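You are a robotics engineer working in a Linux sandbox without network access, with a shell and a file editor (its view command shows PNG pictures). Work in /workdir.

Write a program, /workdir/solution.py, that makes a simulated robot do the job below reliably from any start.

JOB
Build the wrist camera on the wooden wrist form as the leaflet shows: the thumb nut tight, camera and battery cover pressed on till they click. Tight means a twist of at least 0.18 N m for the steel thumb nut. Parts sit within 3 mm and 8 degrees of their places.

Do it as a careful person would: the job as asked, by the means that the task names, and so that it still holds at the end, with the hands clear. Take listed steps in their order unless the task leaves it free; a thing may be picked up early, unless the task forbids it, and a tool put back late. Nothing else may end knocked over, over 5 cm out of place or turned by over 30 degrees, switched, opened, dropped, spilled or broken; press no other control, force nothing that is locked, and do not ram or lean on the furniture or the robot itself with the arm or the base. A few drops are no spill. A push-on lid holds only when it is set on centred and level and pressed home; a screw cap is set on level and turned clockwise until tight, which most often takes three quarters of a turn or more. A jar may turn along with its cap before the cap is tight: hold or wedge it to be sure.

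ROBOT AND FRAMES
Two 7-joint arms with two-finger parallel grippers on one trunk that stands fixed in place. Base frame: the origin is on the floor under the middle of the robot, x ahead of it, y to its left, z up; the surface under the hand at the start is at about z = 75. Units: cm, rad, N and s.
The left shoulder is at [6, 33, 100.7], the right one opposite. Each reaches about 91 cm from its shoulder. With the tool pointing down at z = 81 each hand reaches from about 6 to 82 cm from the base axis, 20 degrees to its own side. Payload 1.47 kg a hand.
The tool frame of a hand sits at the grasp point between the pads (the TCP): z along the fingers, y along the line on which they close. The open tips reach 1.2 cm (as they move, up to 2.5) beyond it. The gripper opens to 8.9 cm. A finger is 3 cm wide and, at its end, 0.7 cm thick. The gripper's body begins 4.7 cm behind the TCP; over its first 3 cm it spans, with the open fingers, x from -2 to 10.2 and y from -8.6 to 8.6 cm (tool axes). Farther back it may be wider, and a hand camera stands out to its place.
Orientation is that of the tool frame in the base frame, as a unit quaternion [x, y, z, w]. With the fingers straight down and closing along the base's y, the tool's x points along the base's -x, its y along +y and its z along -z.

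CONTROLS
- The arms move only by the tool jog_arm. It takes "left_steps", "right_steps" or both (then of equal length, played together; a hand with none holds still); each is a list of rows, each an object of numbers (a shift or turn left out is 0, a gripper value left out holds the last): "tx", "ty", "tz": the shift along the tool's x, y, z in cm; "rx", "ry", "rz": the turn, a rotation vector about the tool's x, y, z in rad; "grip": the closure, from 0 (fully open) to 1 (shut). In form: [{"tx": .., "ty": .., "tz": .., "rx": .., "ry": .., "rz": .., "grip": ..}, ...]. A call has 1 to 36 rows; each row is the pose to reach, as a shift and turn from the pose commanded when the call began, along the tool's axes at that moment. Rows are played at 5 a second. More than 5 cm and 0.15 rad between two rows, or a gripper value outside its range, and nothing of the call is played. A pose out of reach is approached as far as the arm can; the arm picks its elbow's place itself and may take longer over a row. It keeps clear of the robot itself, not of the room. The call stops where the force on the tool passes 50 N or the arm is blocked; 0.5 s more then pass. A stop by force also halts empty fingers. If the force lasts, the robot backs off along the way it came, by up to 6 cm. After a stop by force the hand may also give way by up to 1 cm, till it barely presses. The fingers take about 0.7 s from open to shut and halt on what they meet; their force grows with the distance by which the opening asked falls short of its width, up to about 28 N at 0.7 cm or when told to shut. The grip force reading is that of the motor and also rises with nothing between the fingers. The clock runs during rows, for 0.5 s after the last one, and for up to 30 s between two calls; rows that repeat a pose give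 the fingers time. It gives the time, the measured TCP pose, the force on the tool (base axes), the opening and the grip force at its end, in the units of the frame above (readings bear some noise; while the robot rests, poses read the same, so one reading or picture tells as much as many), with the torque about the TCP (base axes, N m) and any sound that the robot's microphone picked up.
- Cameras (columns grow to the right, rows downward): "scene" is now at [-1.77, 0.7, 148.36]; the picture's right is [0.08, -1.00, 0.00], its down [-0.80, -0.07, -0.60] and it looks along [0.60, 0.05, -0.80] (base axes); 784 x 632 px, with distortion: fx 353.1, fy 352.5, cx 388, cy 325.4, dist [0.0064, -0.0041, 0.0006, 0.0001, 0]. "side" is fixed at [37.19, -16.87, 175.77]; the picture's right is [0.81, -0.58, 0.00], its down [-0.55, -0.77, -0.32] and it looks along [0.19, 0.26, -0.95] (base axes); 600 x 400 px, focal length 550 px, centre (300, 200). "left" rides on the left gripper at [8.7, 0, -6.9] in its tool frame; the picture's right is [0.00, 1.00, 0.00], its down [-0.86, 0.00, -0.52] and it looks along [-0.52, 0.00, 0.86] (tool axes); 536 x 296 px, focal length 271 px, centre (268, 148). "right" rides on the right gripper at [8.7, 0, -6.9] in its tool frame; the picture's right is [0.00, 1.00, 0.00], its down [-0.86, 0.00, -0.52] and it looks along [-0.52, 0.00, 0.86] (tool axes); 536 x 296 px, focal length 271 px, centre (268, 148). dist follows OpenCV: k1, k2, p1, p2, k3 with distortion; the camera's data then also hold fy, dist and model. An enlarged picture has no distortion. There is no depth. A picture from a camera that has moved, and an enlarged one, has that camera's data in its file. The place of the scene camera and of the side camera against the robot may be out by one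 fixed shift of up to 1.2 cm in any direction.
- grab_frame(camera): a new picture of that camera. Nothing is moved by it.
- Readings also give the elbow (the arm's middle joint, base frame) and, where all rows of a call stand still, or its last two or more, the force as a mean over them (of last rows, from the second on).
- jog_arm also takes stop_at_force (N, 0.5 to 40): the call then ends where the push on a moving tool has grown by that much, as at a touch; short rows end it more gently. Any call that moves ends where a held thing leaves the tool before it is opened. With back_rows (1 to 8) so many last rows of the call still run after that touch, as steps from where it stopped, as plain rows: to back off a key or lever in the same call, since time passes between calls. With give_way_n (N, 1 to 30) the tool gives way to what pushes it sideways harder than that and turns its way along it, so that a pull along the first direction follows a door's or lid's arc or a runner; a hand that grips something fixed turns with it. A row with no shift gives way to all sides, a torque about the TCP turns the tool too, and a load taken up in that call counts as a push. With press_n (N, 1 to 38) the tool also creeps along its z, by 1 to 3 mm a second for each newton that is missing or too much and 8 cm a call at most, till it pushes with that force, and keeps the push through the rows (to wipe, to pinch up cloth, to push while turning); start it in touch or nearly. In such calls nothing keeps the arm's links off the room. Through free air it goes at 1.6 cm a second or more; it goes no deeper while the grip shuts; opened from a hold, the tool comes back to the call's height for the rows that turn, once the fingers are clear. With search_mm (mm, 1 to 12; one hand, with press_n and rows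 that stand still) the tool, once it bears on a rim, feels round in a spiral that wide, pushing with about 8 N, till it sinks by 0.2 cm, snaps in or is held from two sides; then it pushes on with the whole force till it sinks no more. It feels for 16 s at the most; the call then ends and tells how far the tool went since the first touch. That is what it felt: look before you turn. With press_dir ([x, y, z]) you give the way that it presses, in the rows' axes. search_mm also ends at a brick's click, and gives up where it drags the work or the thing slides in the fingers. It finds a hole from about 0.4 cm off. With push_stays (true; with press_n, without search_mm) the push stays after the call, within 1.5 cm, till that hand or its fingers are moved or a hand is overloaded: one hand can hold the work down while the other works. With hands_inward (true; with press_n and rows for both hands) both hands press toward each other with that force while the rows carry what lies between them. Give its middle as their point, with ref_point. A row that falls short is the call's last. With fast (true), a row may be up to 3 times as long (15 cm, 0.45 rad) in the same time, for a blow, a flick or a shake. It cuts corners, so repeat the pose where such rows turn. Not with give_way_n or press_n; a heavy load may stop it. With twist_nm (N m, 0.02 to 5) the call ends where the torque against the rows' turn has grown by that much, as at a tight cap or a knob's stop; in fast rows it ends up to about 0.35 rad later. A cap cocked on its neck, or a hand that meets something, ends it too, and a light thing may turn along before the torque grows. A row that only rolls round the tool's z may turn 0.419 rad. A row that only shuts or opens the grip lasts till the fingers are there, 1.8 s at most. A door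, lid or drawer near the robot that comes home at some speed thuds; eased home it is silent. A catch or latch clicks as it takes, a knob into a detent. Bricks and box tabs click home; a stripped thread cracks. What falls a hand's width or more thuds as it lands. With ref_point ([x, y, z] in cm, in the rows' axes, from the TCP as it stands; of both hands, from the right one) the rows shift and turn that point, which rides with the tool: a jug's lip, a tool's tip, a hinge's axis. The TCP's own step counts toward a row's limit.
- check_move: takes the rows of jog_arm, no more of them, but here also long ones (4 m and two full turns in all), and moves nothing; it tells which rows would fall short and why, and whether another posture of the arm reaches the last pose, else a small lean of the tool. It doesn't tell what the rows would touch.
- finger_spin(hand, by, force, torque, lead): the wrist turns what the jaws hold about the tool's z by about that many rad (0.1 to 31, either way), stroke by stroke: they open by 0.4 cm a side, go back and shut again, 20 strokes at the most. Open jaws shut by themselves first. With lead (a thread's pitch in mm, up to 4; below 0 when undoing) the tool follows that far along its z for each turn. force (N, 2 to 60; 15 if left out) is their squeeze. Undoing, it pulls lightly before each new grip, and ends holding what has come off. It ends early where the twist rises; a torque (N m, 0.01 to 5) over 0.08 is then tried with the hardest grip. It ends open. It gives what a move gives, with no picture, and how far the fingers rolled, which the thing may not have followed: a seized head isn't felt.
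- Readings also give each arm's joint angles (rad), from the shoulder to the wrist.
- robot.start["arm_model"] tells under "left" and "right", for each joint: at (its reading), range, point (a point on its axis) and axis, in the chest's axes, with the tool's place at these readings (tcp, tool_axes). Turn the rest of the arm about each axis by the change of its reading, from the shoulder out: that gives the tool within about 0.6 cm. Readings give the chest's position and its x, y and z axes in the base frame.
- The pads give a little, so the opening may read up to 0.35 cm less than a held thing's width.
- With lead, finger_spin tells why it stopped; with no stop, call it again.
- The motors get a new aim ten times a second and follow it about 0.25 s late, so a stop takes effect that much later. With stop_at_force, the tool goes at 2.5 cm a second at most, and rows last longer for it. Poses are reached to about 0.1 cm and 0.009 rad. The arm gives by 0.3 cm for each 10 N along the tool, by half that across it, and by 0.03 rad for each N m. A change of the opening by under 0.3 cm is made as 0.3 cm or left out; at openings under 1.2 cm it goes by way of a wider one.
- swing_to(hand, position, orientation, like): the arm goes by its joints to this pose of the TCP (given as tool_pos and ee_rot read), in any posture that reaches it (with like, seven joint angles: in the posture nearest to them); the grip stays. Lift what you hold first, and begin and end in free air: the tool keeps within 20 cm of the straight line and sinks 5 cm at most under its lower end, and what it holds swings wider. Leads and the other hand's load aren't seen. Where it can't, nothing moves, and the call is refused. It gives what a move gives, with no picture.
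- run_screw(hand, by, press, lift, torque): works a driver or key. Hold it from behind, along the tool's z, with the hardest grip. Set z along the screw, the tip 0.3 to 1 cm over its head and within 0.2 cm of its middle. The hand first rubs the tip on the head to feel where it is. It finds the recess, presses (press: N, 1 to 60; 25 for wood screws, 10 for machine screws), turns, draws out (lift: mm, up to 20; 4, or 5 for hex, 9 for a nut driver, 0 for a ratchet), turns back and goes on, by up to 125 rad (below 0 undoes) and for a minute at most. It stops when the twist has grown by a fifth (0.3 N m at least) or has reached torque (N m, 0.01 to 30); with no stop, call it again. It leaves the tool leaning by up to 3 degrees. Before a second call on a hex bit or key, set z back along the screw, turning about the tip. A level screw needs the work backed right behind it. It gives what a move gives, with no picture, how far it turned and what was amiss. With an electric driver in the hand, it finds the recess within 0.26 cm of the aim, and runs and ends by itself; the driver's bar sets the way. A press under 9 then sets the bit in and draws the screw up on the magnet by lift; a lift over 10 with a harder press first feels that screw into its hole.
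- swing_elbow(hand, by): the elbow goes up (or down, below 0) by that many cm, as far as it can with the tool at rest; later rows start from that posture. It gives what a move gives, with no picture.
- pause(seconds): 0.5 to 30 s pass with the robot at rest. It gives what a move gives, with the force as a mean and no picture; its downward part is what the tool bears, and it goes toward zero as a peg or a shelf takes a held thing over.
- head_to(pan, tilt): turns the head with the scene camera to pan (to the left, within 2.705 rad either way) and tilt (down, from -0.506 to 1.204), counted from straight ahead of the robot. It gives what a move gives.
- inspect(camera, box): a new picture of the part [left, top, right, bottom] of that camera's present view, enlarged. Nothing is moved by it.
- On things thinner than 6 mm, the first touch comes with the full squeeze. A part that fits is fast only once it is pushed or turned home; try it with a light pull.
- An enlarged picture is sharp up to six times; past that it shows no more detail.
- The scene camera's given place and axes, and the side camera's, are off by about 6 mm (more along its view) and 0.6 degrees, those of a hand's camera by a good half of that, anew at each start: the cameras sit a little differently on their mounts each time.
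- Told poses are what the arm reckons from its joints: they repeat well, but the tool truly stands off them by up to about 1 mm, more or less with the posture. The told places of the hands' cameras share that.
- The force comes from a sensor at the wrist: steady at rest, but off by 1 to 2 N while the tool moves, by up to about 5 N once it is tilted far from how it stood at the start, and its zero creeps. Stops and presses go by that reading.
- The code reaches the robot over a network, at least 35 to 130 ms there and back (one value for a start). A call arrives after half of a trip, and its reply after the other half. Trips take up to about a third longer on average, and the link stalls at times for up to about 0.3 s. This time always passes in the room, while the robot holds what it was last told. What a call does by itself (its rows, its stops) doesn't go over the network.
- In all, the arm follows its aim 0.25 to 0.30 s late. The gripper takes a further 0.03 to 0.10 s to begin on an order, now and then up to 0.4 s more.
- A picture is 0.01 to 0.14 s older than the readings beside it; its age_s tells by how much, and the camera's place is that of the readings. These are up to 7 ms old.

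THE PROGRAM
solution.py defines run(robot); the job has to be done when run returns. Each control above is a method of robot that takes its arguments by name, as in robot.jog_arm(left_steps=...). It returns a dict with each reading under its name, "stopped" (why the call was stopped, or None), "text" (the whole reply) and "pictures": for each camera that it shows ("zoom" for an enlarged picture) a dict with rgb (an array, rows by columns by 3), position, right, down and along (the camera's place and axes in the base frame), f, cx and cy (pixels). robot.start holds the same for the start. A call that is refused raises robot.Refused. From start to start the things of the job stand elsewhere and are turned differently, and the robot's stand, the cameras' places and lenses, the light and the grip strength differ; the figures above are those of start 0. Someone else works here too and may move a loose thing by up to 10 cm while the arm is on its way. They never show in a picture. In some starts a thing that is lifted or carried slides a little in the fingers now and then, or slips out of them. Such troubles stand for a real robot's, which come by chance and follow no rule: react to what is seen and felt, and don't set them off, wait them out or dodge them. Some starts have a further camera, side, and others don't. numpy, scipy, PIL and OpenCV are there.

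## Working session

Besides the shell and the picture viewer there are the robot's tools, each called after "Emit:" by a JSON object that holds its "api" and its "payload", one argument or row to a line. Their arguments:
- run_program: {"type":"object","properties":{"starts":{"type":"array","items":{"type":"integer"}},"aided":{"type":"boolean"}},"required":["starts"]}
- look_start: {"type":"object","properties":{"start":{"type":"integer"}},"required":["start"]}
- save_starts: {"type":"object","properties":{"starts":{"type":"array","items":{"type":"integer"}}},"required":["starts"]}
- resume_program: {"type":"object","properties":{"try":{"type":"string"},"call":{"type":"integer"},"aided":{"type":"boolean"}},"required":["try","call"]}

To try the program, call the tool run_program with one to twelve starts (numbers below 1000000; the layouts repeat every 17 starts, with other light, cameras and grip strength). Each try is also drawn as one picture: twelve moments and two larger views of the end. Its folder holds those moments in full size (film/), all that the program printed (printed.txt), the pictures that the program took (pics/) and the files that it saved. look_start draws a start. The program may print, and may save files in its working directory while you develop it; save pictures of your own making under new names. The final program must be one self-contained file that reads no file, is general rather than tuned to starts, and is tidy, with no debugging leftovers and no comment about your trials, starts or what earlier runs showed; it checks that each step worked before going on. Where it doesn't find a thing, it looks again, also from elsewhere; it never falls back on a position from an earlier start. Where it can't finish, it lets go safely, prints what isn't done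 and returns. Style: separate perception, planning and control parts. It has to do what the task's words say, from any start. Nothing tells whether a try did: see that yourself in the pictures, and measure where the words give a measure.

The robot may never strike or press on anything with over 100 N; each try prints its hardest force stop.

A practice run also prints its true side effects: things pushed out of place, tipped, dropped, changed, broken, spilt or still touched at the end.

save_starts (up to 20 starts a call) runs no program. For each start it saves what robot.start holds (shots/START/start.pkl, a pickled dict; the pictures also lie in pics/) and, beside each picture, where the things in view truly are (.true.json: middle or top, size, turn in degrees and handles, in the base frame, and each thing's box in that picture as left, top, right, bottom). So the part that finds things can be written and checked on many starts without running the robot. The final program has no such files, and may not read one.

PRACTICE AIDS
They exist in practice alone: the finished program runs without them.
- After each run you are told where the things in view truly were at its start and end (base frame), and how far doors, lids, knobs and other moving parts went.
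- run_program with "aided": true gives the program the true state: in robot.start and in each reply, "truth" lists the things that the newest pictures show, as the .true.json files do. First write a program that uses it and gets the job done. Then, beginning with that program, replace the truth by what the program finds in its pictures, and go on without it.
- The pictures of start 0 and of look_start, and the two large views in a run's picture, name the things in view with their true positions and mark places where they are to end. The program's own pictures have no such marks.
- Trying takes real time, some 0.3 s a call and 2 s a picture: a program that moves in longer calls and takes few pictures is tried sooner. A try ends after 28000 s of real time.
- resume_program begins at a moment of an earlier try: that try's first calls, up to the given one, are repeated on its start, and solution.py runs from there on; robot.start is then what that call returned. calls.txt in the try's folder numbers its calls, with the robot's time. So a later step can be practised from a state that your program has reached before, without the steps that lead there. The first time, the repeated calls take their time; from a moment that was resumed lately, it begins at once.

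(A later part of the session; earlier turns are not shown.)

```bash
cd /workdir; ls; ls dev dev/src; cat dev/src/10_geometry.py
```

```text
dev
pics
runs
shots
solution.py
start0
dev:
b1.pkl
b1.py
b2.pkl
b2.py
bundle.py
dv.py
e1.py
e2.py
e3.py
e4.py
e5.py
fitlib.py
kin.py
mont.py
o1
o2
pmodels.py
ring0.pkl
ring1.pkl
src
sv
t1.py
t2.py
t3.py
xbase.py

dev/src:
10_geometry.py
20_models.py
30_perception.py
"""Build the wrist camera on the wooden wrist form.

Parts of this file: geometry, shapes of the things, perception, planning, control, the job.
Lengths are in cm and angles in rad; a pose is a 4x4 matrix in the base frame unless named otherwise.
"""
from dataclasses import dataclass
from functools import cached_property, lru_cache
from itertools import product

import cv2
import numpy as np
from scipy.spatial import ConvexHull
from scipy.spatial.transform import Rotation

# ======================================================================================
# Geometry
# ======================================================================================

TABLE = 75.0
HANDS = ("left", "right")
UP = np.array([0.0, 0.0, 1.0])


def frame(rotation=None, position=(0, 0, 0)):
    pose = np.eye(4)
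    if rotation is not None:
        pose[:3, :3] = rotation
    pose[:3, 3] = position
    return pose


def shift(x=0.0, y=0.0, z=0.0):
    return frame(None, (x, y, z))


def twist(vector):
    """The pose with this shift and rotation vector."""
    return frame(Rotation.from_rotvec(vector[3:]).as_matrix(), vector[:3])


def untwist(pose):
    return np.r_[pose[:3, 3], Rotation.from_matrix(pose[:3, :3]).as_rotvec()]


def upright(x, y, z, yaw):
    return twist([x, y, z, 0, 0, yaw])


def downward(x, y, z, yaw):
    """A tool pose with the fingers straight down; at yaw 0 its camera looks away from the robot."""
    return upright(x, y, z, yaw) @ frame(np.diag([-1.0, 1.0, -1.0]))


def inverse(pose):
    return frame(pose[:3, :3].T, -pose[:3, :3].T @ pose[:3, 3])


def carry(pose, points):
    return np.asarray(points, float) @ pose[:3, :3].T + pose[:3, 3]


def turned_about(pose, point, rotation_vector):
    """The pose, turned about an axis of the base frame through the point."""
    return shift(*point) @ twist(np.r_[0, 0, 0, rotation_vector]) @ shift(*-np.asarray(point)) @ pose


def heading(pose):
    return np.arctan2(pose[1, 0], pose[0, 0])


def tool_heading(pose):
    return np.arctan2(-pose[0, 1], pose[1, 1])


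def tilt(pose):
    return np.arccos(min(1.0, abs(pose[2, 2])))


def wrap(angle, period=2 * np.pi):
    return (angle + period / 2) % period - period / 2


def unit(vectors):
    return vectors / np.maximum(np.linalg.norm(vectors, axis=-1, keepdims=True), 1e-12)


def nearest_rotation(matrix):
    u, _, vt = np.linalg.svd(matrix)
    return u @ vt
```

```bash
cd /workdir/dev; cat src/20_models.py
```

```text
# ======================================================================================
# Shapes of the things. Each has its origin under its middle (the bracket: under its middle
# hole; the form: under the middle of the wrist), with z up.
# ======================================================================================

def circle(centre, radius, count, axis=2):
    angles = np.arange(count) * 2 * np.pi / count
    points = np.insert(radius * np.c_[np.cos(angles), np.sin(angles)], axis, 0.0, axis=1)
    return points + centre


class Shape:
    """Convex solids, which hide things and get in the way, and the edges that show in a picture."""

    def __init__(self):
        self.solids = []
        self.lines = []

    def solid(self, corners):
        self.solids.append(np.array(corners, float))

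    def block(self, xs, ys, zs):
        self.solid(list(product(xs, ys, zs)))

    def line(self, start, end, weight=1.0, radius=0.0):
        """An edge; with a radius, one flank of a round rod along this line."""
        self.lines.append(np.r_[start, end, radius, weight])

    def path(self, points, weight=1.0):
        for start, end in zip(points, points[1:]):
            self.line(start, end, weight)

    def loop(self, points, weight=1.0):
        self.path([*points, points[0]], weight)

    def rectangle(self, xs, ys, z, weight=1.0):
        self.loop([(xs[i], ys[j], z) for i, j in ((0, 0), (1, 0), (1, 1), (0, 1))], weight)

    def box_edges(self, xs, ys, zs, weight=1.0):
        self.rectangle(xs, ys, zs[1], weight)
        self.rectangle(xs, ys, zs[0], weight / 2)
        for x, y in product(xs, ys):
            self.line((x, y, zs[0]), (x, y, zs[1]), weight)

    def box(self, xs, ys, zs, weight=1.0):
        self.block(xs, ys, zs)
        self.box_edges(xs, ys, zs, weight)

    def ring(self, centre, radius, count=16, axis=2, weight=1.0):
        self.loop(circle(centre, radius / np.cos(np.pi / count), count, axis), weight)

    def rod(self, start, end, radius, axis=2, weight=1.0):
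        self.solid(np.r_[circle(start, radius * 0.97, 12, axis), circle(end, radius * 0.97, 12, axis)])
        self.line(start, end, weight, radius)
        self.line(start, end, weight, -radius)

    def finish(self, spacing=0.2):
        """Spread sample points along the edges and find the faces of the solids."""
        self.faces = [np.unique(ConvexHull(s).equations.round(6), axis=0) for s in self.solids]
        self.corners = np.concatenate(self.solids)
        low, high = self.corners.min(0), self.corners.max(0)
        self.middle, self.size = (low + high) / 2, high - low
        self.radius = np.linalg.norm(self.corners - self.middle, axis=1).max()
        lines = np.array(self.lines).reshape(-1, 8)
        runs = lines[:, 3:6] - lines[:, :3]
        counts = np.maximum(1, np.round(np.linalg.norm(runs, axis=1) / spacing)).astype(int)
        which = np.repeat(np.arange(len(lines)), counts)
        along = np.concatenate([np.zeros(0)] + [(np.arange(n) + 0.5) / n for n in counts])
        self.points = lines[which, :3] + runs[which] * along[:, None]
        self.tangents = unit(runs[which])
        self.flanks, self.weights = lines[which, 6], lines[which, 7]
        return self

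    def gap(self, points):
        """How far each point is outside the shape (a lower bound; below 0 inside)."""
        return np.min([(points @ f[:, :3].T + f[:, 3]).max(1) for f in self.faces], axis=0)

    def hides(self, points, eye, margin=-0.02):
        """Which points the shape, grown by the margin, hides from the eye."""
        hidden = np.zeros(len(points), bool)
        for faces in self.faces:
            height = points @ faces[:, :3].T + faces[:, 3] - margin
            rate = (eye - points) @ faces[:, :3].T
            crossing = -height / np.where(np.abs(rate) < 1e-9, 1e-9, rate)
            enter = np.where(rate < -1e-9, crossing, 0).max(1).clip(0)
            leave = np.where(rate < -1e-9, 1, crossing).min(1).clip(None, 1)
            hidden |= enter < leave
        return hidden


def both(half):
    return -half, half


def form_shape():
    shape = Shape()
    shape.box(both(6.0), (-11.0, 5.0), (0, 0.97))
    for x, y in product(both(5.0), (-10.0, 4.0)):
        shape.ring((x, y, 1.12), 0.34, 12, weight=2.0)
    shape.box(both(2.79), (-8.58, -5.83), (0.97, 6.07))
    wrist = [(-2.58, 0.97), (-2.58, 4.1), (-1.42, 5.48), (1.42, 5.48), (2.58, 4.1), (2.58, 0.97)]
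    shape.solid([(x, y, z) for x in both(5.5) for y, z in wrist])
    for x in both(5.5):
        shape.path([(x, y, z) for y, z in wrist[1:5]])
    for y, z in wrist[1:5]:
        shape.line((-5.5, y, z), (5.5, y, z), 0.5)
    rib = [(-2.88, 0.97), (-2.88, 4.2), (-1.55, 5.78), (1.55, 5.78), (2.88, 4.2), (2.88, 0.97)]
    for side in (-1, 1):
        shape.solid([(side * x, y, z) for x in (2.35, 2.86) for y, z in rib])
        for x in (2.35, 2.86):
            shape.path([(side * x, y, z) for y, z in rib[1:5]], 0.5)
    return shape.finish(0.3)


def cuff_shape():
    shape = Shape()
    ends = both(2.19)
    shape.block(both(1.89), ends, (3.45, 3.9))
    shape.rectangle(both(1.89), ends, 3.9)
    for side in (-1, 1):
        shape.block((side * 2.7, side * 3.0), ends, (0, 2.06))
        slope = ((3.0, 2.06), (1.85, 3.55), (1.55, 3.4), (2.7, 1.95))
        shape.solid([(side * x, y, z) for y in ends for x, z in slope])
        shape.line((side * 3.0, ends[0], 2.06), (side * 3.0, ends[1], 2.06))
        shape.line((side * 3.0, ends[0], 0), (side * 3.0, ends[1], 0), 0.5)
        for y in ends:
            shape.path([(side * 3.0, y, 0), (side * 3.0, y, 2.06), (side * 1.88, y, 3.55)])
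        shape.rod((0, side * 1.4, 3.9), (0, side * 1.4, 5.0), 0.2)
    shape.rod((0, 0, 3.9), (0, 0, 8.7), 0.285)
    shape.ring((0, 0, 8.8), 0.23, 8)
    return shape.finish()


def holes(shape, z):
    shape.ring((0, 0, z), 0.37, weight=1.5)
    for y in both(1.4):
        shape.ring((0, y, z), 0.277, 12, weight=1.5)


def bracket_shape():
    shape = Shape()
    tip, near, far, tongue, half, floor, top, wall = -2.0, 4.85, 9.54, 2.1, 3.84, 0.4, 1.7, 0.22
    notch = near + 1.15, far - 1.15
    shape.block((tip, near), both(tongue), (0, floor))
    shape.block((near, far), both(half), (0, floor))
    shape.block((near, near + wall), both(half), (0, top))
    shape.block((far - wall, far), both(half), (0, top))
    shape.block((near, far), (half - wall, half), (0, top))
    shape.block((near, notch[0]), (-half, wall - half), (0, top))
    shape.block((notch[1], far), (-half, wall - half), (0, top))
    outline = [(near, -tongue), (tip, -tongue), (tip, tongue), (near, tongue),
               (near, half), (far, half), (far, -half), (near, -half)]
    shape.path([(x, y, floor) for x, y in outline[:4]])
    shape.loop([(x, y, 0) for x, y in outline], 0.5)
    holes(shape, floor)
    for inset, z, weight in ((0, top, 1.0), (wall, top, 0.7), (wall, floor, 0.5)):
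        x0, x1, y = near + inset, far - inset, half - inset
        shape.path([(notch[0], -y, z), (x0, -y, z), (x0, y, z), (x1, y, z), (x1, -y, z), (notch[1], -y, z)], weight)
    for x, y in product((near, far), both(half)):
        shape.line((x, y, 0), (x, y, top))
    for x in notch:
        shape.path([(x, -half, floor), (x, -half, top), (x, wall - half, top), (x, wall - half, floor)])
    shape.line((notch[0], -half, floor), (notch[1], -half, floor))
    return shape.finish()


def upright_square(half, low, high):
    return (-half, low), (half, low), (half, high), (-half, high)


def marker_shape():
    shape = Shape()
    shape.box(both(2.2), both(2.2), (0, 3.2))
    holes(shape, 3.2)
    tag = upright_square(1.167, 0.39, 2.725)
    for side in both(2.205):
        shape.loop([(side, u, z) for u, z in tag])
        shape.loop([(u, side, z) for u, z in tag])
    return shape.finish()


def nut_shape():
    shape = Shape()
    shape.solid(np.r_[circle((0, 0, 0), 1.38, 16), circle((0, 0, 1.36), 1.38, 16), circle((0, 0, 1.5), 1.27, 16)])
    shape.ring((0, 0, 1.5), 0.33, 16, weight=2.0)
    shape.ring((0, 0, 1.5), 1.293, 40)
    shape.ring((0, 0, 0.05), 1.37, 32, weight=0.2)
    return shape.finish()


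def body_shape():
    shape = Shape()
    xs, ys, well_x, well_y, rim_x, rim_y = both(2.0), both(3.49), 1.44, 2.24, 1.65, 2.45
    shape.block(xs, ys, (0, 1.6))
    shape.box_edges(xs, ys, (0, 3.2))
    for side in (-1, 1):
        shape.block((side * well_x, side * 2.0), ys, (0, 3.2))
        shape.block(xs, (side * well_y, side * 3.49), (0, 3.2))
        shape.block((side * well_x, side * rim_x), both(rim_y), (0, 3.5))
        shape.block(both(rim_x), (side * well_y, side * rim_y), (0, 3.5))
        shape.loop([(side * 2.005, y, z) for y, z in upright_square(0.852, 1.2, 2.81)])
        shape.rectangle((side * 0.285, side * 0.715), both(0.315), 1.62)
    shape.rectangle(both(well_x), both(well_y), 3.5)
    shape.rectangle(both(rim_x), both(rim_y), 3.5, 0.5)
    shape.rod((0, -3.49, 1.5), (0, -4.16, 1.5), 0.95, axis=1)
    shape.ring((0, -4.16, 1.5), 0.95, 20, axis=1)
    return shape.finish()


def battery_shape():
    shape = Shape()
    shape.box(both(1.3), both(2.1), (0, 2.7))
    return shape.finish()


def cover_shape():
    shape = Shape()
    shape.box(both(1.99), both(2.79), (0, 1.56))
    for half in (1.497, 1.169):
        shape.rectangle(both(half), both(half), 1.61, 1.5)
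    return shape.finish()


OPENING = 8.88
PAD_HALF_WIDTH = 1.5
CAMERA_MOUNT = frame(nearest_rotation(np.array([[0, -0.8551, -0.5184], [1, 0, 0], [0, -0.5184, 0.8551]])),
                     (8.65, 0, -6.87))


def tip_depth(opening):
    """How far the finger tips reach beyond the TCP; they swing on parallel links."""
    return np.sqrt(5.5 ** 2 - (opening / 2 - 0.9) ** 2) - 2.98


def finger_solids(opening):
    tip, inner, solids = tip_depth(opening), opening / 2, []
    pad = [(inner, tip), (inner + 0.72, tip), (inner + 1.3, tip - 1.2), (inner + 1.3, tip - 4.2), (inner, tip - 4.2)]
    elbow = min(inner + 5.0, 8.7), -3.3 - 0.36 * opening
    knuckle = [(inner, tip - 4.2), (inner + 1.3, tip - 3.8), (inner + 2.2, tip - 4.4), elbow, (elbow[0], -9), (0, -9)]
    for side, outline in product((-1, 1), (pad, knuckle)):
        solids.append([(x, side * y, z) for x in both(PAD_HALF_WIDTH) for y, z in outline])
    return solids


@lru_cache(maxsize=None)
def fingers_shape(opening):
    shape = Shape()
    for corners in finger_solids(opening):
        shape.solid(corners)
    return shape.finish()


@lru_cache(maxsize=None)
def hand_points(opening):
    """Points all over the lower side of the gripper and its camera, in the tool frame."""
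    points = []
    for corners in np.array(finger_solids(opening)[0::2]), np.array(finger_solids(opening)[1::2]):
        for outline in corners[:, :corners.shape[1] // 2]:
            edge = np.concatenate([np.linspace(a, b, 5) for a, b in zip(outline, outline[1:])])
            points += [edge + (x, 0, 0) for x in np.linspace(0, 2 * PAD_HALF_WIDTH, 6)]
    slabs = ((both(2.1), both(5.4), -4.7), (both(4.0), both(5.6), -7.7), ((4, 10.3), both(1.8), -5.8),
             (both(5.0), both(6.0), -14.0))
    for xs, ys, z in slabs:
        points.append(list(product(np.linspace(*xs, 8), np.linspace(*ys, 13), [z])))
    return np.concatenate(points)


@dataclass(frozen=True)
class Grip:
    """Where the pads take a part: their middle (x, y), the height of the tips, the width held, the room
    left on each side on the way in, and the tool's headings against the part (at 0 it closes along y)."""
    x: float
    y: float
    tips: float
    width: float
    room: float
    headings: tuple
    for_fitting: bool = True


@dataclass(frozen=True)
class Tint:
    """A colour against that of the table, as ranges of log(red/green), log(blue/green) and log(green)."""
    red: tuple
    blue: tuple
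    light: tuple


@dataclass(frozen=True, eq=False)
class Thing:
    """`period` is the turn after which it looks the same; `spot` is a level patch of it (x, y, z, radius)
    that shows its tint. A part's `seat` is its pose on the thing named by `base`, and `entry` how far above
    the seat it first meets that thing."""
    name: str
    shape: Shape
    period: float
    tint: Tint
    spot: tuple
    grips: tuple = ()
    base: str = ""
    seat: np.ndarray = None
    entry: float = 0.0


def greyish(darkest, lightest):
    return Tint((-0.26, -0.03), (0.19, 0.55), (darkest, lightest))


WOOD = Tint((-0.07, 0.09), (-0.16, 0.17), (-1.0, 0.7))
PAPER = greyish(-0.35, 1.0)
ALONG_Y, ALONG_X = (0, np.pi), both(np.pi / 2)
ANY_WAY = tuple(np.arange(12) * np.pi / 6)
FULL_TURN = 2 * np.pi

FORM = Thing("wrist form", form_shape(), FULL_TURN, Tint((0.1, 0.45), (-0.35, 0.25), (-2.2, 0.2)), (0, -3, 2.5, 5.5))
CUFF = Thing("wrist cuff", cuff_shape(), np.pi, greyish(-1.3, 0.45), (0, 0, 3.5, 2.0),
             (Grip(0, 0, 5.35, 0.57, 1.3, ANY_WAY),),
             FORM.name, upright(0, 0, 2.1, np.pi / 2), 3.7)
BRACKET = Thing("camera bracket", bracket_shape(), FULL_TURN, Tint((0.33, 0.9), (-0.7, 0.1), (-1.6, 0.4)),
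                (5.5, 0, 0.6, 2.6),
                (Grip(7.195, 0, 0.6, 4.69, 0.6, ALONG_X), Grip(7.195, 3.73, 0.6, 0.22, 0.8, ALONG_Y, False)),
                CUFF.name, upright(0, 0, 3.9, np.pi), 4.9)
MARKER = Thing("marker block", marker_shape(), np.pi, greyish(-0.6, 1.0), (0, 0, 3.2, 2.0),
               (Grip(0, 0, 0.9, 4.4, 0.6, ALONG_X + ALONG_Y),),
               BRACKET.name, shift(z=0.4), 4.5)
NUT = Thing("thumb nut", nut_shape(), 0.0, greyish(-1.0, 1.0), (0, 0, 1.5, 1.1),
            (Grip(0, 0, 0.25, 2.76, 0.6, ANY_WAY),),
            MARKER.name, shift(z=3.2), 1.3)
BODY = Thing("camera body", body_shape(), FULL_TURN, greyish(-3.0, -0.35), (0, 0, 2.5, 2.0),
             (Grip(0, 0, 1.55, 4.0, 0.6, ALONG_X), Grip(0, -0.335, 0.8, 7.65, 0.6, ALONG_Y, False)),
             BRACKET.name, shift(7.195, 0, 0.4), 1.3)
BATTERY = Thing("battery", battery_shape(), np.pi, Tint((-1.2, -0.3), (0.5, 1.3), (-1.6, 0.5)), (0, 0, 2.4, 1.2),
                (Grip(0, 0, 1.8, 2.6, 0.6, ALONG_X), Grip(0, 0, 1.8, 4.2, 0.6, ALONG_Y)),
                BODY.name, shift(z=1.6), 1.9)
COVER = Thing("battery cover", cover_shape(), np.pi, greyish(-3.0, 1.0), (0, 0, 1.5, 2.0),
              (Grip(0, 0, 0.3, 4.0, 0.6, ALONG_X), Grip(0, 0, 0.3, 5.6, 0.6, ALONG_Y)),
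              BODY.name, shift(z=3.2), 1.1)
PARTS = (CUFF, BRACKET, MARKER, NUT, BODY, BATTERY, COVER)
THINGS = {thing.name: thing for thing in (FORM, *PARTS)}
```

```bash
cd /workdir/dev; cat src/30_perception.py
```

```text
# ======================================================================================
# Perception: pictures in, poses out. Nothing here moves the robot.
# ======================================================================================

def told_camera(picture):
    axes = np.c_[picture["right"], picture["down"], picture["along"]]
    return frame(nearest_rotation(axes), picture["position"])


class Camera:
    """What has been learnt about a hand's camera: how it sits on its mount and how it shows the table."""

    def __init__(self):
        self.correction = np.eye(4)
        self.table_colour = None

    def learn_table(self, view):
        colours = view.colours[:view.height * 3 // 5].reshape(-1, 3)
        self.table_colour = np.median(colours[(colours[:, 1] < -0.12) & (colours[:, 0] < 0.3)], axis=0)


class View:
    """One picture of a hand's camera, with the pose of the tool and the opening of the fingers."""

    def __init__(self, picture, camera, opening):
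        self.rgb, self.camera = picture["rgb"], camera
        self.height, self.width = self.rgb.shape[:2]
        self.focal = picture["f"]
        self.centre = np.array([picture["cx"], picture["cy"]]) - 0.5
        self.told = told_camera(picture)
        self.tool = self.told @ inverse(CAMERA_MOUNT)
        self.blockers = [(fingers_shape(round(opening, 1)), self.tool)]

    @property
    def pose(self):
        return self.told @ self.camera.correction

    def project(self, points):
        local = carry(inverse(self.pose), points)
        return self.centre + self.focal * local[..., :2] / local[..., 2:].clip(1e-3)

    def scale(self, point):
        """Pixels per cm at the point."""
        return self.focal / max(1.0, carry(inverse(self.pose), point)[2])

    def shows(self, points, others=()):
        """Which points are in the picture and not behind the fingers or the other (shape, pose) pairs."""
        pixels = self.project(points)
        shown = ((pixels > 3) & (pixels < (self.width - 4, self.height - 4))).all(1)
        eye = self.pose[:3, 3]
        for group, margin in ((self.blockers, 0.12), (others, -0.02)):
            for shape, pose in group:
                back = inverse(pose)
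                local, local_eye = carry(back, points), carry(back, eye)
                near = np.linalg.norm(np.cross(unit(local_eye - local), shape.middle - local), axis=1) < shape.radius + 0.2
                near &= shown
                shown[near] = ~shape.hides(local[near], local_eye, margin)
        return shown

    @cached_property
    def logs(self):
        """The picture on a log scale, so that dark edges count too: lightly and more strongly smoothed."""
        logs = np.log(self.rgb.astype(np.float32) + 25)
        return [cv2.GaussianBlur(logs, (0, 0), blur) for blur in (0.7, 1.4)]

    @cached_property
    def colours(self):
        red, green, blue = cv2.split(np.log(cv2.GaussianBlur(self.rgb.astype(np.float32), (0, 0), 0.9) + 8))
        return np.dstack([red - green, blue - green, green])

    def tinted(self, tint):
        low, high = np.array([tint.red, tint.blue, tint.light]).T + self.camera.table_colour
        return ((self.colours > low) & (self.colours < high)).all(2)

    @cached_property
    def ridges(self):
        """Thin edges: their strength from 0 to 1 and the direction across them, in eighths of a half turn."""
        across = cv2.Sobel(self.logs[0], cv2.CV_32F, 1, 0) / 8
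        down = cv2.Sobel(self.logs[0], cv2.CV_32F, 0, 1) / 8
        xx, yy, xy = (across * across).sum(2), (down * down).sum(2), (across * down).sum(2)
        angle = 0.5 * np.arctan2(2 * xy, xx - yy)
        power = xx + yy
        columns, rows = np.meshgrid(np.arange(self.width, dtype=np.float32), np.arange(self.height, dtype=np.float32))
        for side in (-1, 1):
            beside = cv2.remap(xx + yy, columns + side * np.cos(angle), rows + side * np.sin(angle), cv2.INTER_LINEAR)
            power = np.where(power >= beside, power, 0)
        return power / (power + 0.06 ** 2), angle * 8 / np.pi

    def edge_maps(self, slack):
        """For each of eight directions, how near a pixel is to an edge that runs that way."""
        strength, direction = self.ridges
        maps = []
        for index in range(8):
            edges = ((strength > 0.4) & (np.abs(wrap(direction - index, 8)) < 0.95)).astype(np.uint8)
            distance = cv2.distanceTransform(1 - edges, cv2.DIST_L2, 3)
            maps.append(np.exp(-0.5 * (distance.clip(0, 10 * slack) / slack) ** 2))
        return np.array(maps)


def visible_edges(view, shape, pose, others=()):
    """The shape's edge points that the view shows: places, pixels, directions in the picture and weights."""
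    points, tangents = carry(pose, shape.points), shape.tangents @ pose[:3, :3].T
    points = points + shape.flanks[:, None] * unit(np.cross(tangents, points - view.pose[:3, 3]))
    shown = view.shows(points, [(shape, pose), *others])
    points, tangents, weights = points[shown], tangents[shown], shape.weights[shown]
    pixels = view.project(points)
    runs = (view.project(points + 0.01 * tangents) - pixels) / 0.01
    lengths = np.linalg.norm(runs, axis=1) / view.scale(carry(pose, shape.middle))
    return points, pixels, unit(runs), weights * lengths.clip(0, 1)


@dataclass
class Matches:
    """Model points, each with the plane through the camera and the picture's edge next to it."""
    points: np.ndarray
    normals: np.ndarray
    misses: np.ndarray
    weights: np.ndarray
    strengths: np.ndarray

    def trust(self, reach):
        return self.weights * self.strengths / (1 + (self.misses / (0.35 * reach)) ** 2) / 0.04 ** 2

    def slopes(self, origin):
        """How the misses change as the points shift and turn about the origin."""
        return np.c_[self.normals, np.cross(self.points - origin, self.normals)]


def match_edges(view, shape, pose, reach, others=()):
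    """Look for the picture's edges within `reach` cm across the shape's edges."""
    points, pixels, along, weights = visible_edges(view, shape, pose, others)
    if not len(points):
        return Matches(points, points, weights, weights, weights)
    across = along[:, ::-1] * (-1, 1)
    scale = view.scale(carry(pose, shape.middle))
    span = max(2.5, reach * scale)
    step = max(0.5, span / 20)
    offsets = np.arange(-int(span / step) - 2, int(span / step) + 3) * step
    spread = np.linspace(-1, 1, 5) * max(1.5, 0.07 * scale)
    grid = (pixels[:, None, None] + offsets[:, None, None] * across[:, None, None]
            + spread[:, None] * along[:, None, None]).astype(np.float32)
    profiles = cv2.remap(view.logs[int(step > 0.9)], grid.reshape(len(points), -1, 2), None, cv2.INTER_LINEAR,
                         borderMode=cv2.BORDER_REPLICATE).reshape(len(points), len(offsets), -1, 3).mean(2)
    slope = np.linalg.norm(profiles[:, 2:] - profiles[:, :-2], axis=2) / (2 * step)
    before, middle, after = slope[:, :-2], slope[:, 1:-1], slope[:, 2:]
    peaks = np.where((middle >= before) & (middle > after), middle, 0)
    strengths = peaks ** 2 / (peaks ** 2 + 0.04 ** 2)
    offsets = offsets[2:-2]
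    column = (strengths * peaks ** 0.25 * np.exp(-2 * (offsets / span) ** 2)).argmax(1)
    best = np.arange(len(points)), column
    curvature = np.minimum(before[best] - 2 * middle[best] + after[best], -1e-9)
    found = offsets[column] + step * np.clip(0.5 * (before[best] - after[best]) / curvature, -0.5, 0.5)
    edge = pixels + found[:, None] * across - view.centre
    normals = unit(np.c_[across, -(across * edge).sum(1) / view.focal]) @ view.pose[:3, :3].T
    misses = ((points - view.pose[:3, 3]) * normals).sum(1)
    return Matches(points, normals, misses, weights, strengths[best])


@dataclass
class Fit:
    """`support` is the share of the shape's visible edges that the pictures bear out; `seen` is their amount."""
    pose: np.ndarray
    support: float
    seen: float


CONVINCING = 0.5
ON_TABLE = (2.0, 2.0, 0.03, 1e-4, 1e-4, 1.0)
COARSE_TO_FINE = (0.5, 0.35, 0.25, 0.18, 0.12, 0.1, 0.1)


def fit_pose(shape, guess, views, others=(), leeway=ON_TABLE, reaches=COARSE_TO_FINE, tolerance=0.05):
    """Move the shape till its edges lie on those of the pictures. `leeway` is how far the guess may be
    off in shifts along and turns about the base axes."""
    pose, moved, prior = guess, np.zeros(6), np.diag(np.array(leeway) ** -2.0)
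    for reach in reaches:
        origin = carry(pose, shape.middle)
        normal, pull = prior.copy(), prior @ moved
        for view in views:
            matches = match_edges(view, shape, pose, reach, others)
            slopes = matches.slopes(origin)
            weighted = slopes.T * matches.trust(reach)
            normal += weighted @ slopes
            pull += weighted @ matches.misses
        step = -np.linalg.solve(normal, pull)
        moved += step
        pose = shift(*step[:3]) @ turned_about(pose, origin, step[3:])
    return Fit(pose, *edge_support(shape, pose, views, others, tolerance))


def edge_support(shape, pose, views, others, tolerance):
    borne = seen = 0.0
    for view in views:
        slack = max(tolerance, 0.6 / view.scale(pose[:3, 3]))
        matches = match_edges(view, shape, pose, 2 * slack, others)
        borne += np.sum(matches.weights * matches.strengths * np.exp(-0.5 * (matches.misses / slack) ** 2))
        seen += matches.weights.sum()
    return borne / max(seen, 1e-6), seen / shape.weights.sum()


def calibrate(camera, shape, pose, views, others):
    """Find the camera's true seat on its mount together with the pose of a thing seen from all sides."""
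    leeway = np.array([2.0, 2.0, 0.1, 1e-4, 1e-4, 1.0, 0.4, 0.4, 0.4, 0.008, 0.008, 0.008])
    prior = np.diag(leeway ** -2.0) * 10
    moved = np.r_[np.zeros(6), untwist(camera.correction)]
    for reach in (0.9, 0.7, 0.5, 0.4, 0.3, 0.2, 0.15, 0.12, 0.12, 0.12):
        origin = pose[:3, 3]
        normal, pull = prior.copy(), prior @ moved
        for view in views:
            matches = match_edges(view, shape, pose, reach, others)
            of_camera = -matches.slopes(view.pose[:3, 3]) @ np.kron(np.eye(2), view.pose[:3, :3])
            slopes = np.c_[matches.slopes(origin), of_camera]
            weighted = slopes.T * matches.trust(reach)
            normal += weighted @ slopes
            pull += weighted @ matches.misses
        step = -np.linalg.solve(normal, pull)
        moved += step
        pose = shift(*step[:3]) @ turned_about(pose, origin, step[3:6])
        camera.correction = camera.correction @ twist(step[6:])
    return Fit(pose, *edge_support(shape, pose, views, others, 0.05))


def sweep(thing, view, place, radius, others=(), keep=3):
    """The best few upright poses that put the thing's spot within the radius of the place."""
    spot = np.array(thing.spot[:3])
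    step = max(0.25, radius / 7)
    shifts = np.array([(x, y, 0) for x, y in product(np.arange(-radius, radius + 0.01, step), repeat=2)])
    centre = np.r_[place[:2], TABLE + spot[2]]
    slides = view.project(centre + shifts) - view.project(centre)
    maps = view.edge_maps(max(1.2, 0.8 * step * view.scale(centre)))
    count = max(1, int(thing.period * min(thing.shape.radius, 6.0) / 0.55))
    ranked = []
    for yaw in np.arange(count) * thing.period / count:
        pose = upright(*centre, yaw) @ shift(*-spot)
        _, pixels, along, weights = visible_edges(view, thing.shape, pose, others)
        if weights.sum() < 0.12 * thing.shape.weights.sum():
            continue
        direction = np.round(np.arctan2(along[:, 0], -along[:, 1]) * 8 / np.pi).astype(int) % 8
        at = np.round(pixels + slides[:, None]).astype(int).clip(0, (view.width - 1, view.height - 1))
        scores = maps[direction, at[..., 1], at[..., 0]] @ weights / weights.sum()
        ranked.append((scores.max(), yaw, shift(*shifts[scores.argmax()]) @ pose))
    chosen = []
    for _, yaw, pose in sorted(ranked, key=lambda entry: -entry[0]):
        if len(chosen) < keep and all(abs(wrap(yaw - other, thing.period)) > 0.4 for other, _ in chosen):
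            chosen.append((yaw, pose))
    return [pose for _, pose in chosen]


def silhouette(view, shape, pose):
    mask = np.zeros((view.height, view.width), np.uint8)
    for solid in shape.solids:
        pixels = view.project(carry(pose, solid)).clip(-5000, 5000)
        cv2.fillConvexPoly(mask, cv2.convexHull(np.round(pixels * 8).astype(np.int32)), 1, shift=3)
    return mask


def colour_support(thing, pose, view):
    """How well the thing's outline is filled with its tint and surrounded by something else."""
    mask = silhouette(view, thing.shape, pose)
    free = np.all([silhouette(view, *blocker) == 0 for blocker in view.blockers], axis=0)
    distance = cv2.distanceTransform(1 - mask, cv2.DIST_L2, 3) / view.scale(pose[:3, 3])
    tinted = view.tinted(thing.tint)
    inside, outside = tinted[(mask > 0) & free], tinted[(distance > 0.3) & (distance < 0.9) & free]
    return inside.sum() / max(1, len(inside)) - outside.sum() / max(1, len(outside))


def recognise(thing, place, view, radius, others=()):
    """The best upright fit of the thing near the place, after how convincing it is from 0 to 1."""
    rated = [(0.0, None)]
    for guess in sweep(thing, view, place, radius, others):
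        fit = fit_pose(thing.shape, guess, [view], others, reaches=(0.6, 0.4, 0.25, 0.15, 0.1))
        colour = colour_support(thing, fit.pose, view)
        rated.append((fit.support * np.clip(colour / 0.5, 0, 1) * min(1.0, fit.seen / 0.3), fit.pose))
    return max(rated, key=lambda entry: entry[0])


class TableMap:
    """Wide views laid out on the table as seen from above: where it is bare and where leaflets stand."""
    CELL = 0.4
    XS, YS = np.arange(20, 100, CELL), np.arange(-50, 50, CELL)
    CELLS = np.stack(np.meshgrid(XS, YS, indexing="ij"), -1)

    def __init__(self):
        self.bare = np.zeros(self.CELLS.shape[:2], np.float32)
        self.paper = np.zeros_like(self.bare)
        self.leaflet_feet = np.full(len(self.YS), 1e3)

    def laid_out(self, view, tint, height):
        """For each cell at this height, whether the view shows it, and whether in the tint."""
        pixels = view.project(np.insert(self.CELLS, 2, TABLE + height, axis=2)).astype(np.float32)
        clear = 1 - cv2.dilate(silhouette(view, *view.blockers[0]), np.ones((21, 21), np.uint8))
        layers = np.dstack([clear, clear * view.tinted(tint)])
        return cv2.split(cv2.remap(layers, pixels, None, cv2.INTER_NEAREST).astype(np.float32))

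    def disc(self, radius):
        size = 2 * int(radius / self.CELL) + 1
        return cv2.getStructuringElement(cv2.MORPH_ELLIPSE, (size, size))

    def add(self, view):
        self.bare = np.maximum(self.bare, self.laid_out(view, WOOD, 0)[1])
        self.paper = np.maximum(self.paper, self.laid_out(view, PAPER, 0)[1])
        paper = cv2.morphologyEx(self.paper * (1 - self.bare), cv2.MORPH_CLOSE, self.disc(0.8))
        paper = cv2.morphologyEx(paper, cv2.MORPH_OPEN, np.ones((3, int(9 / self.CELL)), np.uint8))
        paper[self.XS < 65] = 0
        feet = np.where(paper.any(0), self.XS[paper.argmax(0)], 1e3).astype(np.float32)[None]
        feet = cv2.morphologyEx(feet, cv2.MORPH_OPEN, np.ones((1, int(14 / self.CELL)), np.uint8))
        self.leaflet_feet = cv2.erode(feet, np.ones((1, int(4 / self.CELL)), np.uint8))[0] - 1.0

    def leaflet_gap(self, points):
        """How far the points are in front of the leaflets, which lean back."""
        columns = np.searchsorted(self.YS, points[:, 1]).clip(0, len(self.YS) - 1)
        return self.leaflet_feet[columns] + 0.4 * (points[:, 2] - TABLE) - points[:, 0]

    def is_bare(self, place, radius):
        return self.bare[np.linalg.norm(self.CELLS - place[:2], axis=2) < radius].mean() > 0.97

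    def candidates(self, view, things):
        """Places where the view shows a patch of a thing's tint and size, each with the things it may be."""
        places = []
        for thing in things:
            height, radius = thing.spot[2:]
            inner, outer = self.disc(radius).astype(np.float32), self.disc(radius * 1.5 + 2).astype(np.float32)
            shown, tinted = self.laid_out(view, thing.tint, height)
            score = cv2.filter2D(tinted, -1, inner / inner.sum()) - 0.7 * cv2.filter2D(tinted, -1, outer / outer.sum())
            score[cv2.filter2D(shown, -1, inner / inner.sum()) < 0.8] = 0
            score[self.XS[:, None] > self.leaflet_feet + 0.5] = 0
            for _ in range(12):
                if score.max() < 0.3:
                    break
                place = self.CELLS[np.unravel_index(score.argmax(), score.shape)]
                score[np.linalg.norm(self.CELLS - place, axis=2) < radius + 3] = 0
                group = next((group for group in places if np.linalg.norm(group[0][1] - place) < 3), None)
                if group is None:
                    places.append(group := [])
                group.append((thing, place))
        return places


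def assign(sightings, taken=()):
    """From (rating, thing, pose) sightings the best pose of each thing, no two in one place."""
    found, places = {}, [carry(pose, thing.shape.middle) for thing, pose in taken]
    for rating, thing, pose in sorted(sightings, key=lambda entry: -entry[0]):
        if rating > CONVINCING and thing.name not in found:
            place = carry(pose, thing.shape.middle)
            if all(np.linalg.norm((place - other)[:2]) > 3 for other in places):
                found[thing.name] = pose
                places.append(place)
    return found
```

```bash
cd /workdir/dev; cat kin.py; cat dv.py; cat t3.py; cat xbase.py; cat mont.py
```

```text
class Kinematics:
    """One arm's joints, from the robot's own arm model."""

    def __init__(self, start, hand):
        model = start["arm_model"][hand]
        chest = frame(nearest_rotation(np.array(start["chest axes"]).T), start["chest position"])
        self.at = np.array(model["at"])
        self.limits = np.array(model["range"])
        self.points = carry(chest, model["point"])
        self.axes = unit(np.array(model["axis"]) @ chest[:3, :3].T)
        self.tool = chest @ frame(nearest_rotation(np.array(model["tool_axes"]).T), model["tcp"])
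        self.shoulder = self.points[0]
        self.sense = np.sign(self.axes[0, 2])

    def forward(self, joints):
        """The tool's pose and the Jacobian of its shift and turn."""
        pose, points, axes = np.eye(4), [], []
        turns = Rotation.from_rotvec(self.axes * (joints - self.at)[:, None]).as_matrix()
        for point, axis, turn in zip(self.points, self.axes, turns):
            points.append(carry(pose, point))
            axes.append(pose[:3, :3] @ axis)
            pose = pose @ frame(turn, point - turn @ point)
        pose = pose @ self.tool
        return pose, np.c_[np.cross(axes, pose[:3, 3] - points), axes].T

    def posture(self, pose):
        """Joint angles with the elbow up that reach the pose, or None."""
        away = pose[:3, 3] - self.shoulder
        bearing = np.arctan2(away[1], away[0])
        roll = wrap(np.pi + self.sense * (bearing - tool_heading(pose)))
        joints = np.array([self.sense * bearing, 0.4, 0.0, 1.6, 0.0, 1.1, roll])
        free = [0, 1, 3, 4, 5, 6]
        scale = np.array([1, 1, 1, 30, 30, 30])
        for _ in range(30):
            reached, jacobian = self.forward(joints)
            turn = Rotation.from_matrix(pose[:3, :3] @ reached[:3, :3].T).as_rotvec()
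            error = np.r_[pose[:3, 3] - reached[:3, 3], turn] * scale
            if np.linalg.norm(error) < 0.02:
                joints[6] = wrap(joints[6])
                return joints
            rows = jacobian[:, free] * scale[:, None]
            step = np.linalg.solve(rows.T @ rows + 0.3 * np.eye(6), rows.T @ error)
            joints[free] += step * min(1.0, 0.5 / np.abs(step).max())
        return None
import glob,pickle,time,sys
for f in sorted(glob.glob('/workdir/dev/src/*.py')): exec(compile(open(f).read(),f,'exec'))
from mont import mont
np.set_printoptions(precision=2,suppress=True,linewidth=170)
TN=dict(marker='marker block',battery='camera battery',cover='battery cover',nut='steel thumb nut',cuff='wrist cuff',bracket='camera bracket',body='camera body')
def true_pose(n,t):
    off={'bracket':(3.77,0),'body':(0,-0.335)}.get(n,(0,0))
    return upright(t['centre'][0],t['centre'][1],t['foot_top_z'][0],np.radians(t['yaw']))@shift(-off[0],-off[1],0)
from dv import *
TH=dict(marker=MARKER,battery=BATTERY,cover=COVER,nut=NUT,cuff=CUFF,bracket=BRACKET,body=BODY)
def fakezoom(o,v,place,rad):
    c=np.r_[place,TABLE+2]; k=min(3,296/2/(rad*v.scale(c))); u=v.project(c)+.5
    p=dict(o['full']); p['f']=v.focal*k; p['cx']=268+(268-u[0])*k; p['cy']=148+(148-u[1])*k
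    im=np.zeros((296,536,3),np.uint8)
    for t in o['tiles']:
        s=p['f']/t['f']; A=np.array([[s,0,p['cx']-.5-s*(t['cx']-.5)],[0,s,p['cy']-.5-s*(t['cy']-.5)]])
        w=cv2.warpAffine(t['rgb'],A,(536,296),flags=cv2.INTER_LINEAR,borderMode=cv2.BORDER_REPLICATE); m=cv2.dilate(cv2.warpAffine(np.ones((296,536),np.uint8),A,(536,296),flags=cv2.INTER_NEAREST),np.ones((3,3),np.uint8))
        im[m>0]=w[m>0]
    p['rgb']=im; return View(p,v.camera,8.88)
if __name__=='__main__':
  for s in map(int,sys.argv[1:]):
    out,tr=pickle.load(open(f'sv/{s}.pkl','rb')); cams={h:Camera() for h in HANDS}
    V=[View(o['full'],cams[o['hand']],8.88) for o in out]
    t0=time.time(); M=TableMap(); S=[]; nz=0
    for v in V[:2]: v.camera.learn_table(v)
    oth=[]
    for o,v in zip(out,V):
        M.add(v)
        for things in ([FORM],PARTS):
          for g in M.candidates(v,things):
            z=fakezoom(o,v,g[0][1],max(t.shape.radius for t,p in g)+2); nz+=1
            for t,p in g:
                a,T=recognise(t,p,z,2.5 if t is FORM else 1.75,oth if t is not FORM else ()); S.append((a,t,T))
          f=assign(S)
          if FORM.name in f: oth=[(FORM.shape,f[FORM.name])]
    o=f'{s} z{nz} n{len(S)} form {sorted([round(float(a),2) for a,t,T in S if t is FORM])[::-1][:4]}|'
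    for n,th in TH.items():
        T=true_pose(n,tr[TN[n]]); good=0;bad=0;flip=0
        for a,t,P in S:
            if t is not th or P is None: continue
            e=np.linalg.norm(P[:2,3]-T[:2,3]); ey=abs(wrap(heading(P)-heading(T),th.period)) if th.period else 0
            if e<1.5 and ey<.15: good=max(good,a)
            else: bad=max(bad,a)
        o+=f' {n[:3]} {good:.2f}/{bad:.2f}'+('!!' if good<bad+.1 else '')
    print(o,f'{time.time()-t0:.0f}s',flush=True)
import numpy as np, pickle, time
from scipy.spatial.transform import Rotation as Rot
def down(yaw):
    return Rot.from_euler('z',yaw).as_matrix()@np.diag([-1.,1,-1])
class X:
    def __init__(s,robot):
        s.r=robot; s.last=robot.start; s.shots=[]
    def pose(s,h):
        return np.array(s.last[h+'_tool_pos']),Rot.from_quat(s.last[h+'_ee_rot']).as_matrix()
    def jog(s,h,rows,**k):
        s.last=s.r.jog_arm(**{h+'_steps':rows},**k); return s.last
    def move(s,h,p,R=None,grip=None,step=4.0,**k):
        p0,R0=s.pose(h)
        if R is None: R=R0
        d=R0.T@(np.array(p)-p0); w=Rot.from_matrix(R0.T@R).as_rotvec()
        n=int(max(1,np.ceil(np.linalg.norm(d)/step),np.ceil(np.linalg.norm(w)/0.14)))
        rows=[]
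        for i in range(1,n+1):
            r=dict(zip(['tx','ty','tz','rx','ry','rz'],map(float,np.r_[d,w]*i/n)))
            if grip is not None: r['grip']=grip
            rows.append(r)
        return s.jog(h,rows,**k)
    def swing(s,h,p,R,**k):
        s.last=s.r.swing_to(hand=h,position=list(map(float,p)),orientation=list(map(float,Rot.from_matrix(R).as_quat())),**k); return s.last
    def zoom(s,h,pt,rad,tag):
        f=s.r.grab_frame(camera=h)['pictures'][h]
        d=np.array(pt)-f['position']; z=d@f['along']
        u=f['cx']+f['f']*(d@f['right'])/z; v=f['cy']+f['f']*(d@f['down'])/z
        r=f['f']*rad/z
        box=[int(max(0,u-r*1.81)),int(max(0,v-r)),int(min(536,u+r*1.81)),int(min(296,v+r))]
        zz=s.r.inspect(camera=h,box=box)['pictures']['zoom']
        s.shots.append(dict(tag=tag,hand=h,full=f,zoom=zz,box=box,pose=s.pose(h),q=s.last[h+'_joint angles']))
    def save(s):
        pickle.dump(s.shots,open('shots.pkl','wb'))
import pickle,cv2,numpy as np,sys
def mont(ims,cols,fn,scale=1):
    ims=[np.ascontiguousarray(i) for i in ims]
    h=max(i.shape[0] for i in ims); w=max(i.shape[1] for i in ims)
    ims=[cv2.copyMakeBorder(i,0,h-i.shape[0],0,w-i.shape[1],0) for i in ims]
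    while len(ims)%cols: ims.append(np.zeros_like(ims[0]))
    m=np.vstack([np.hstack(ims[i:i+cols]) for i in range(0,len(ims),cols)])
    if scale!=1: m=cv2.resize(m,None,fx=scale,fy=scale,interpolation=cv2.INTER_AREA if scale<1 else cv2.INTER_CUBIC)
    cv2.imwrite(fn,m[...,::-1])
```

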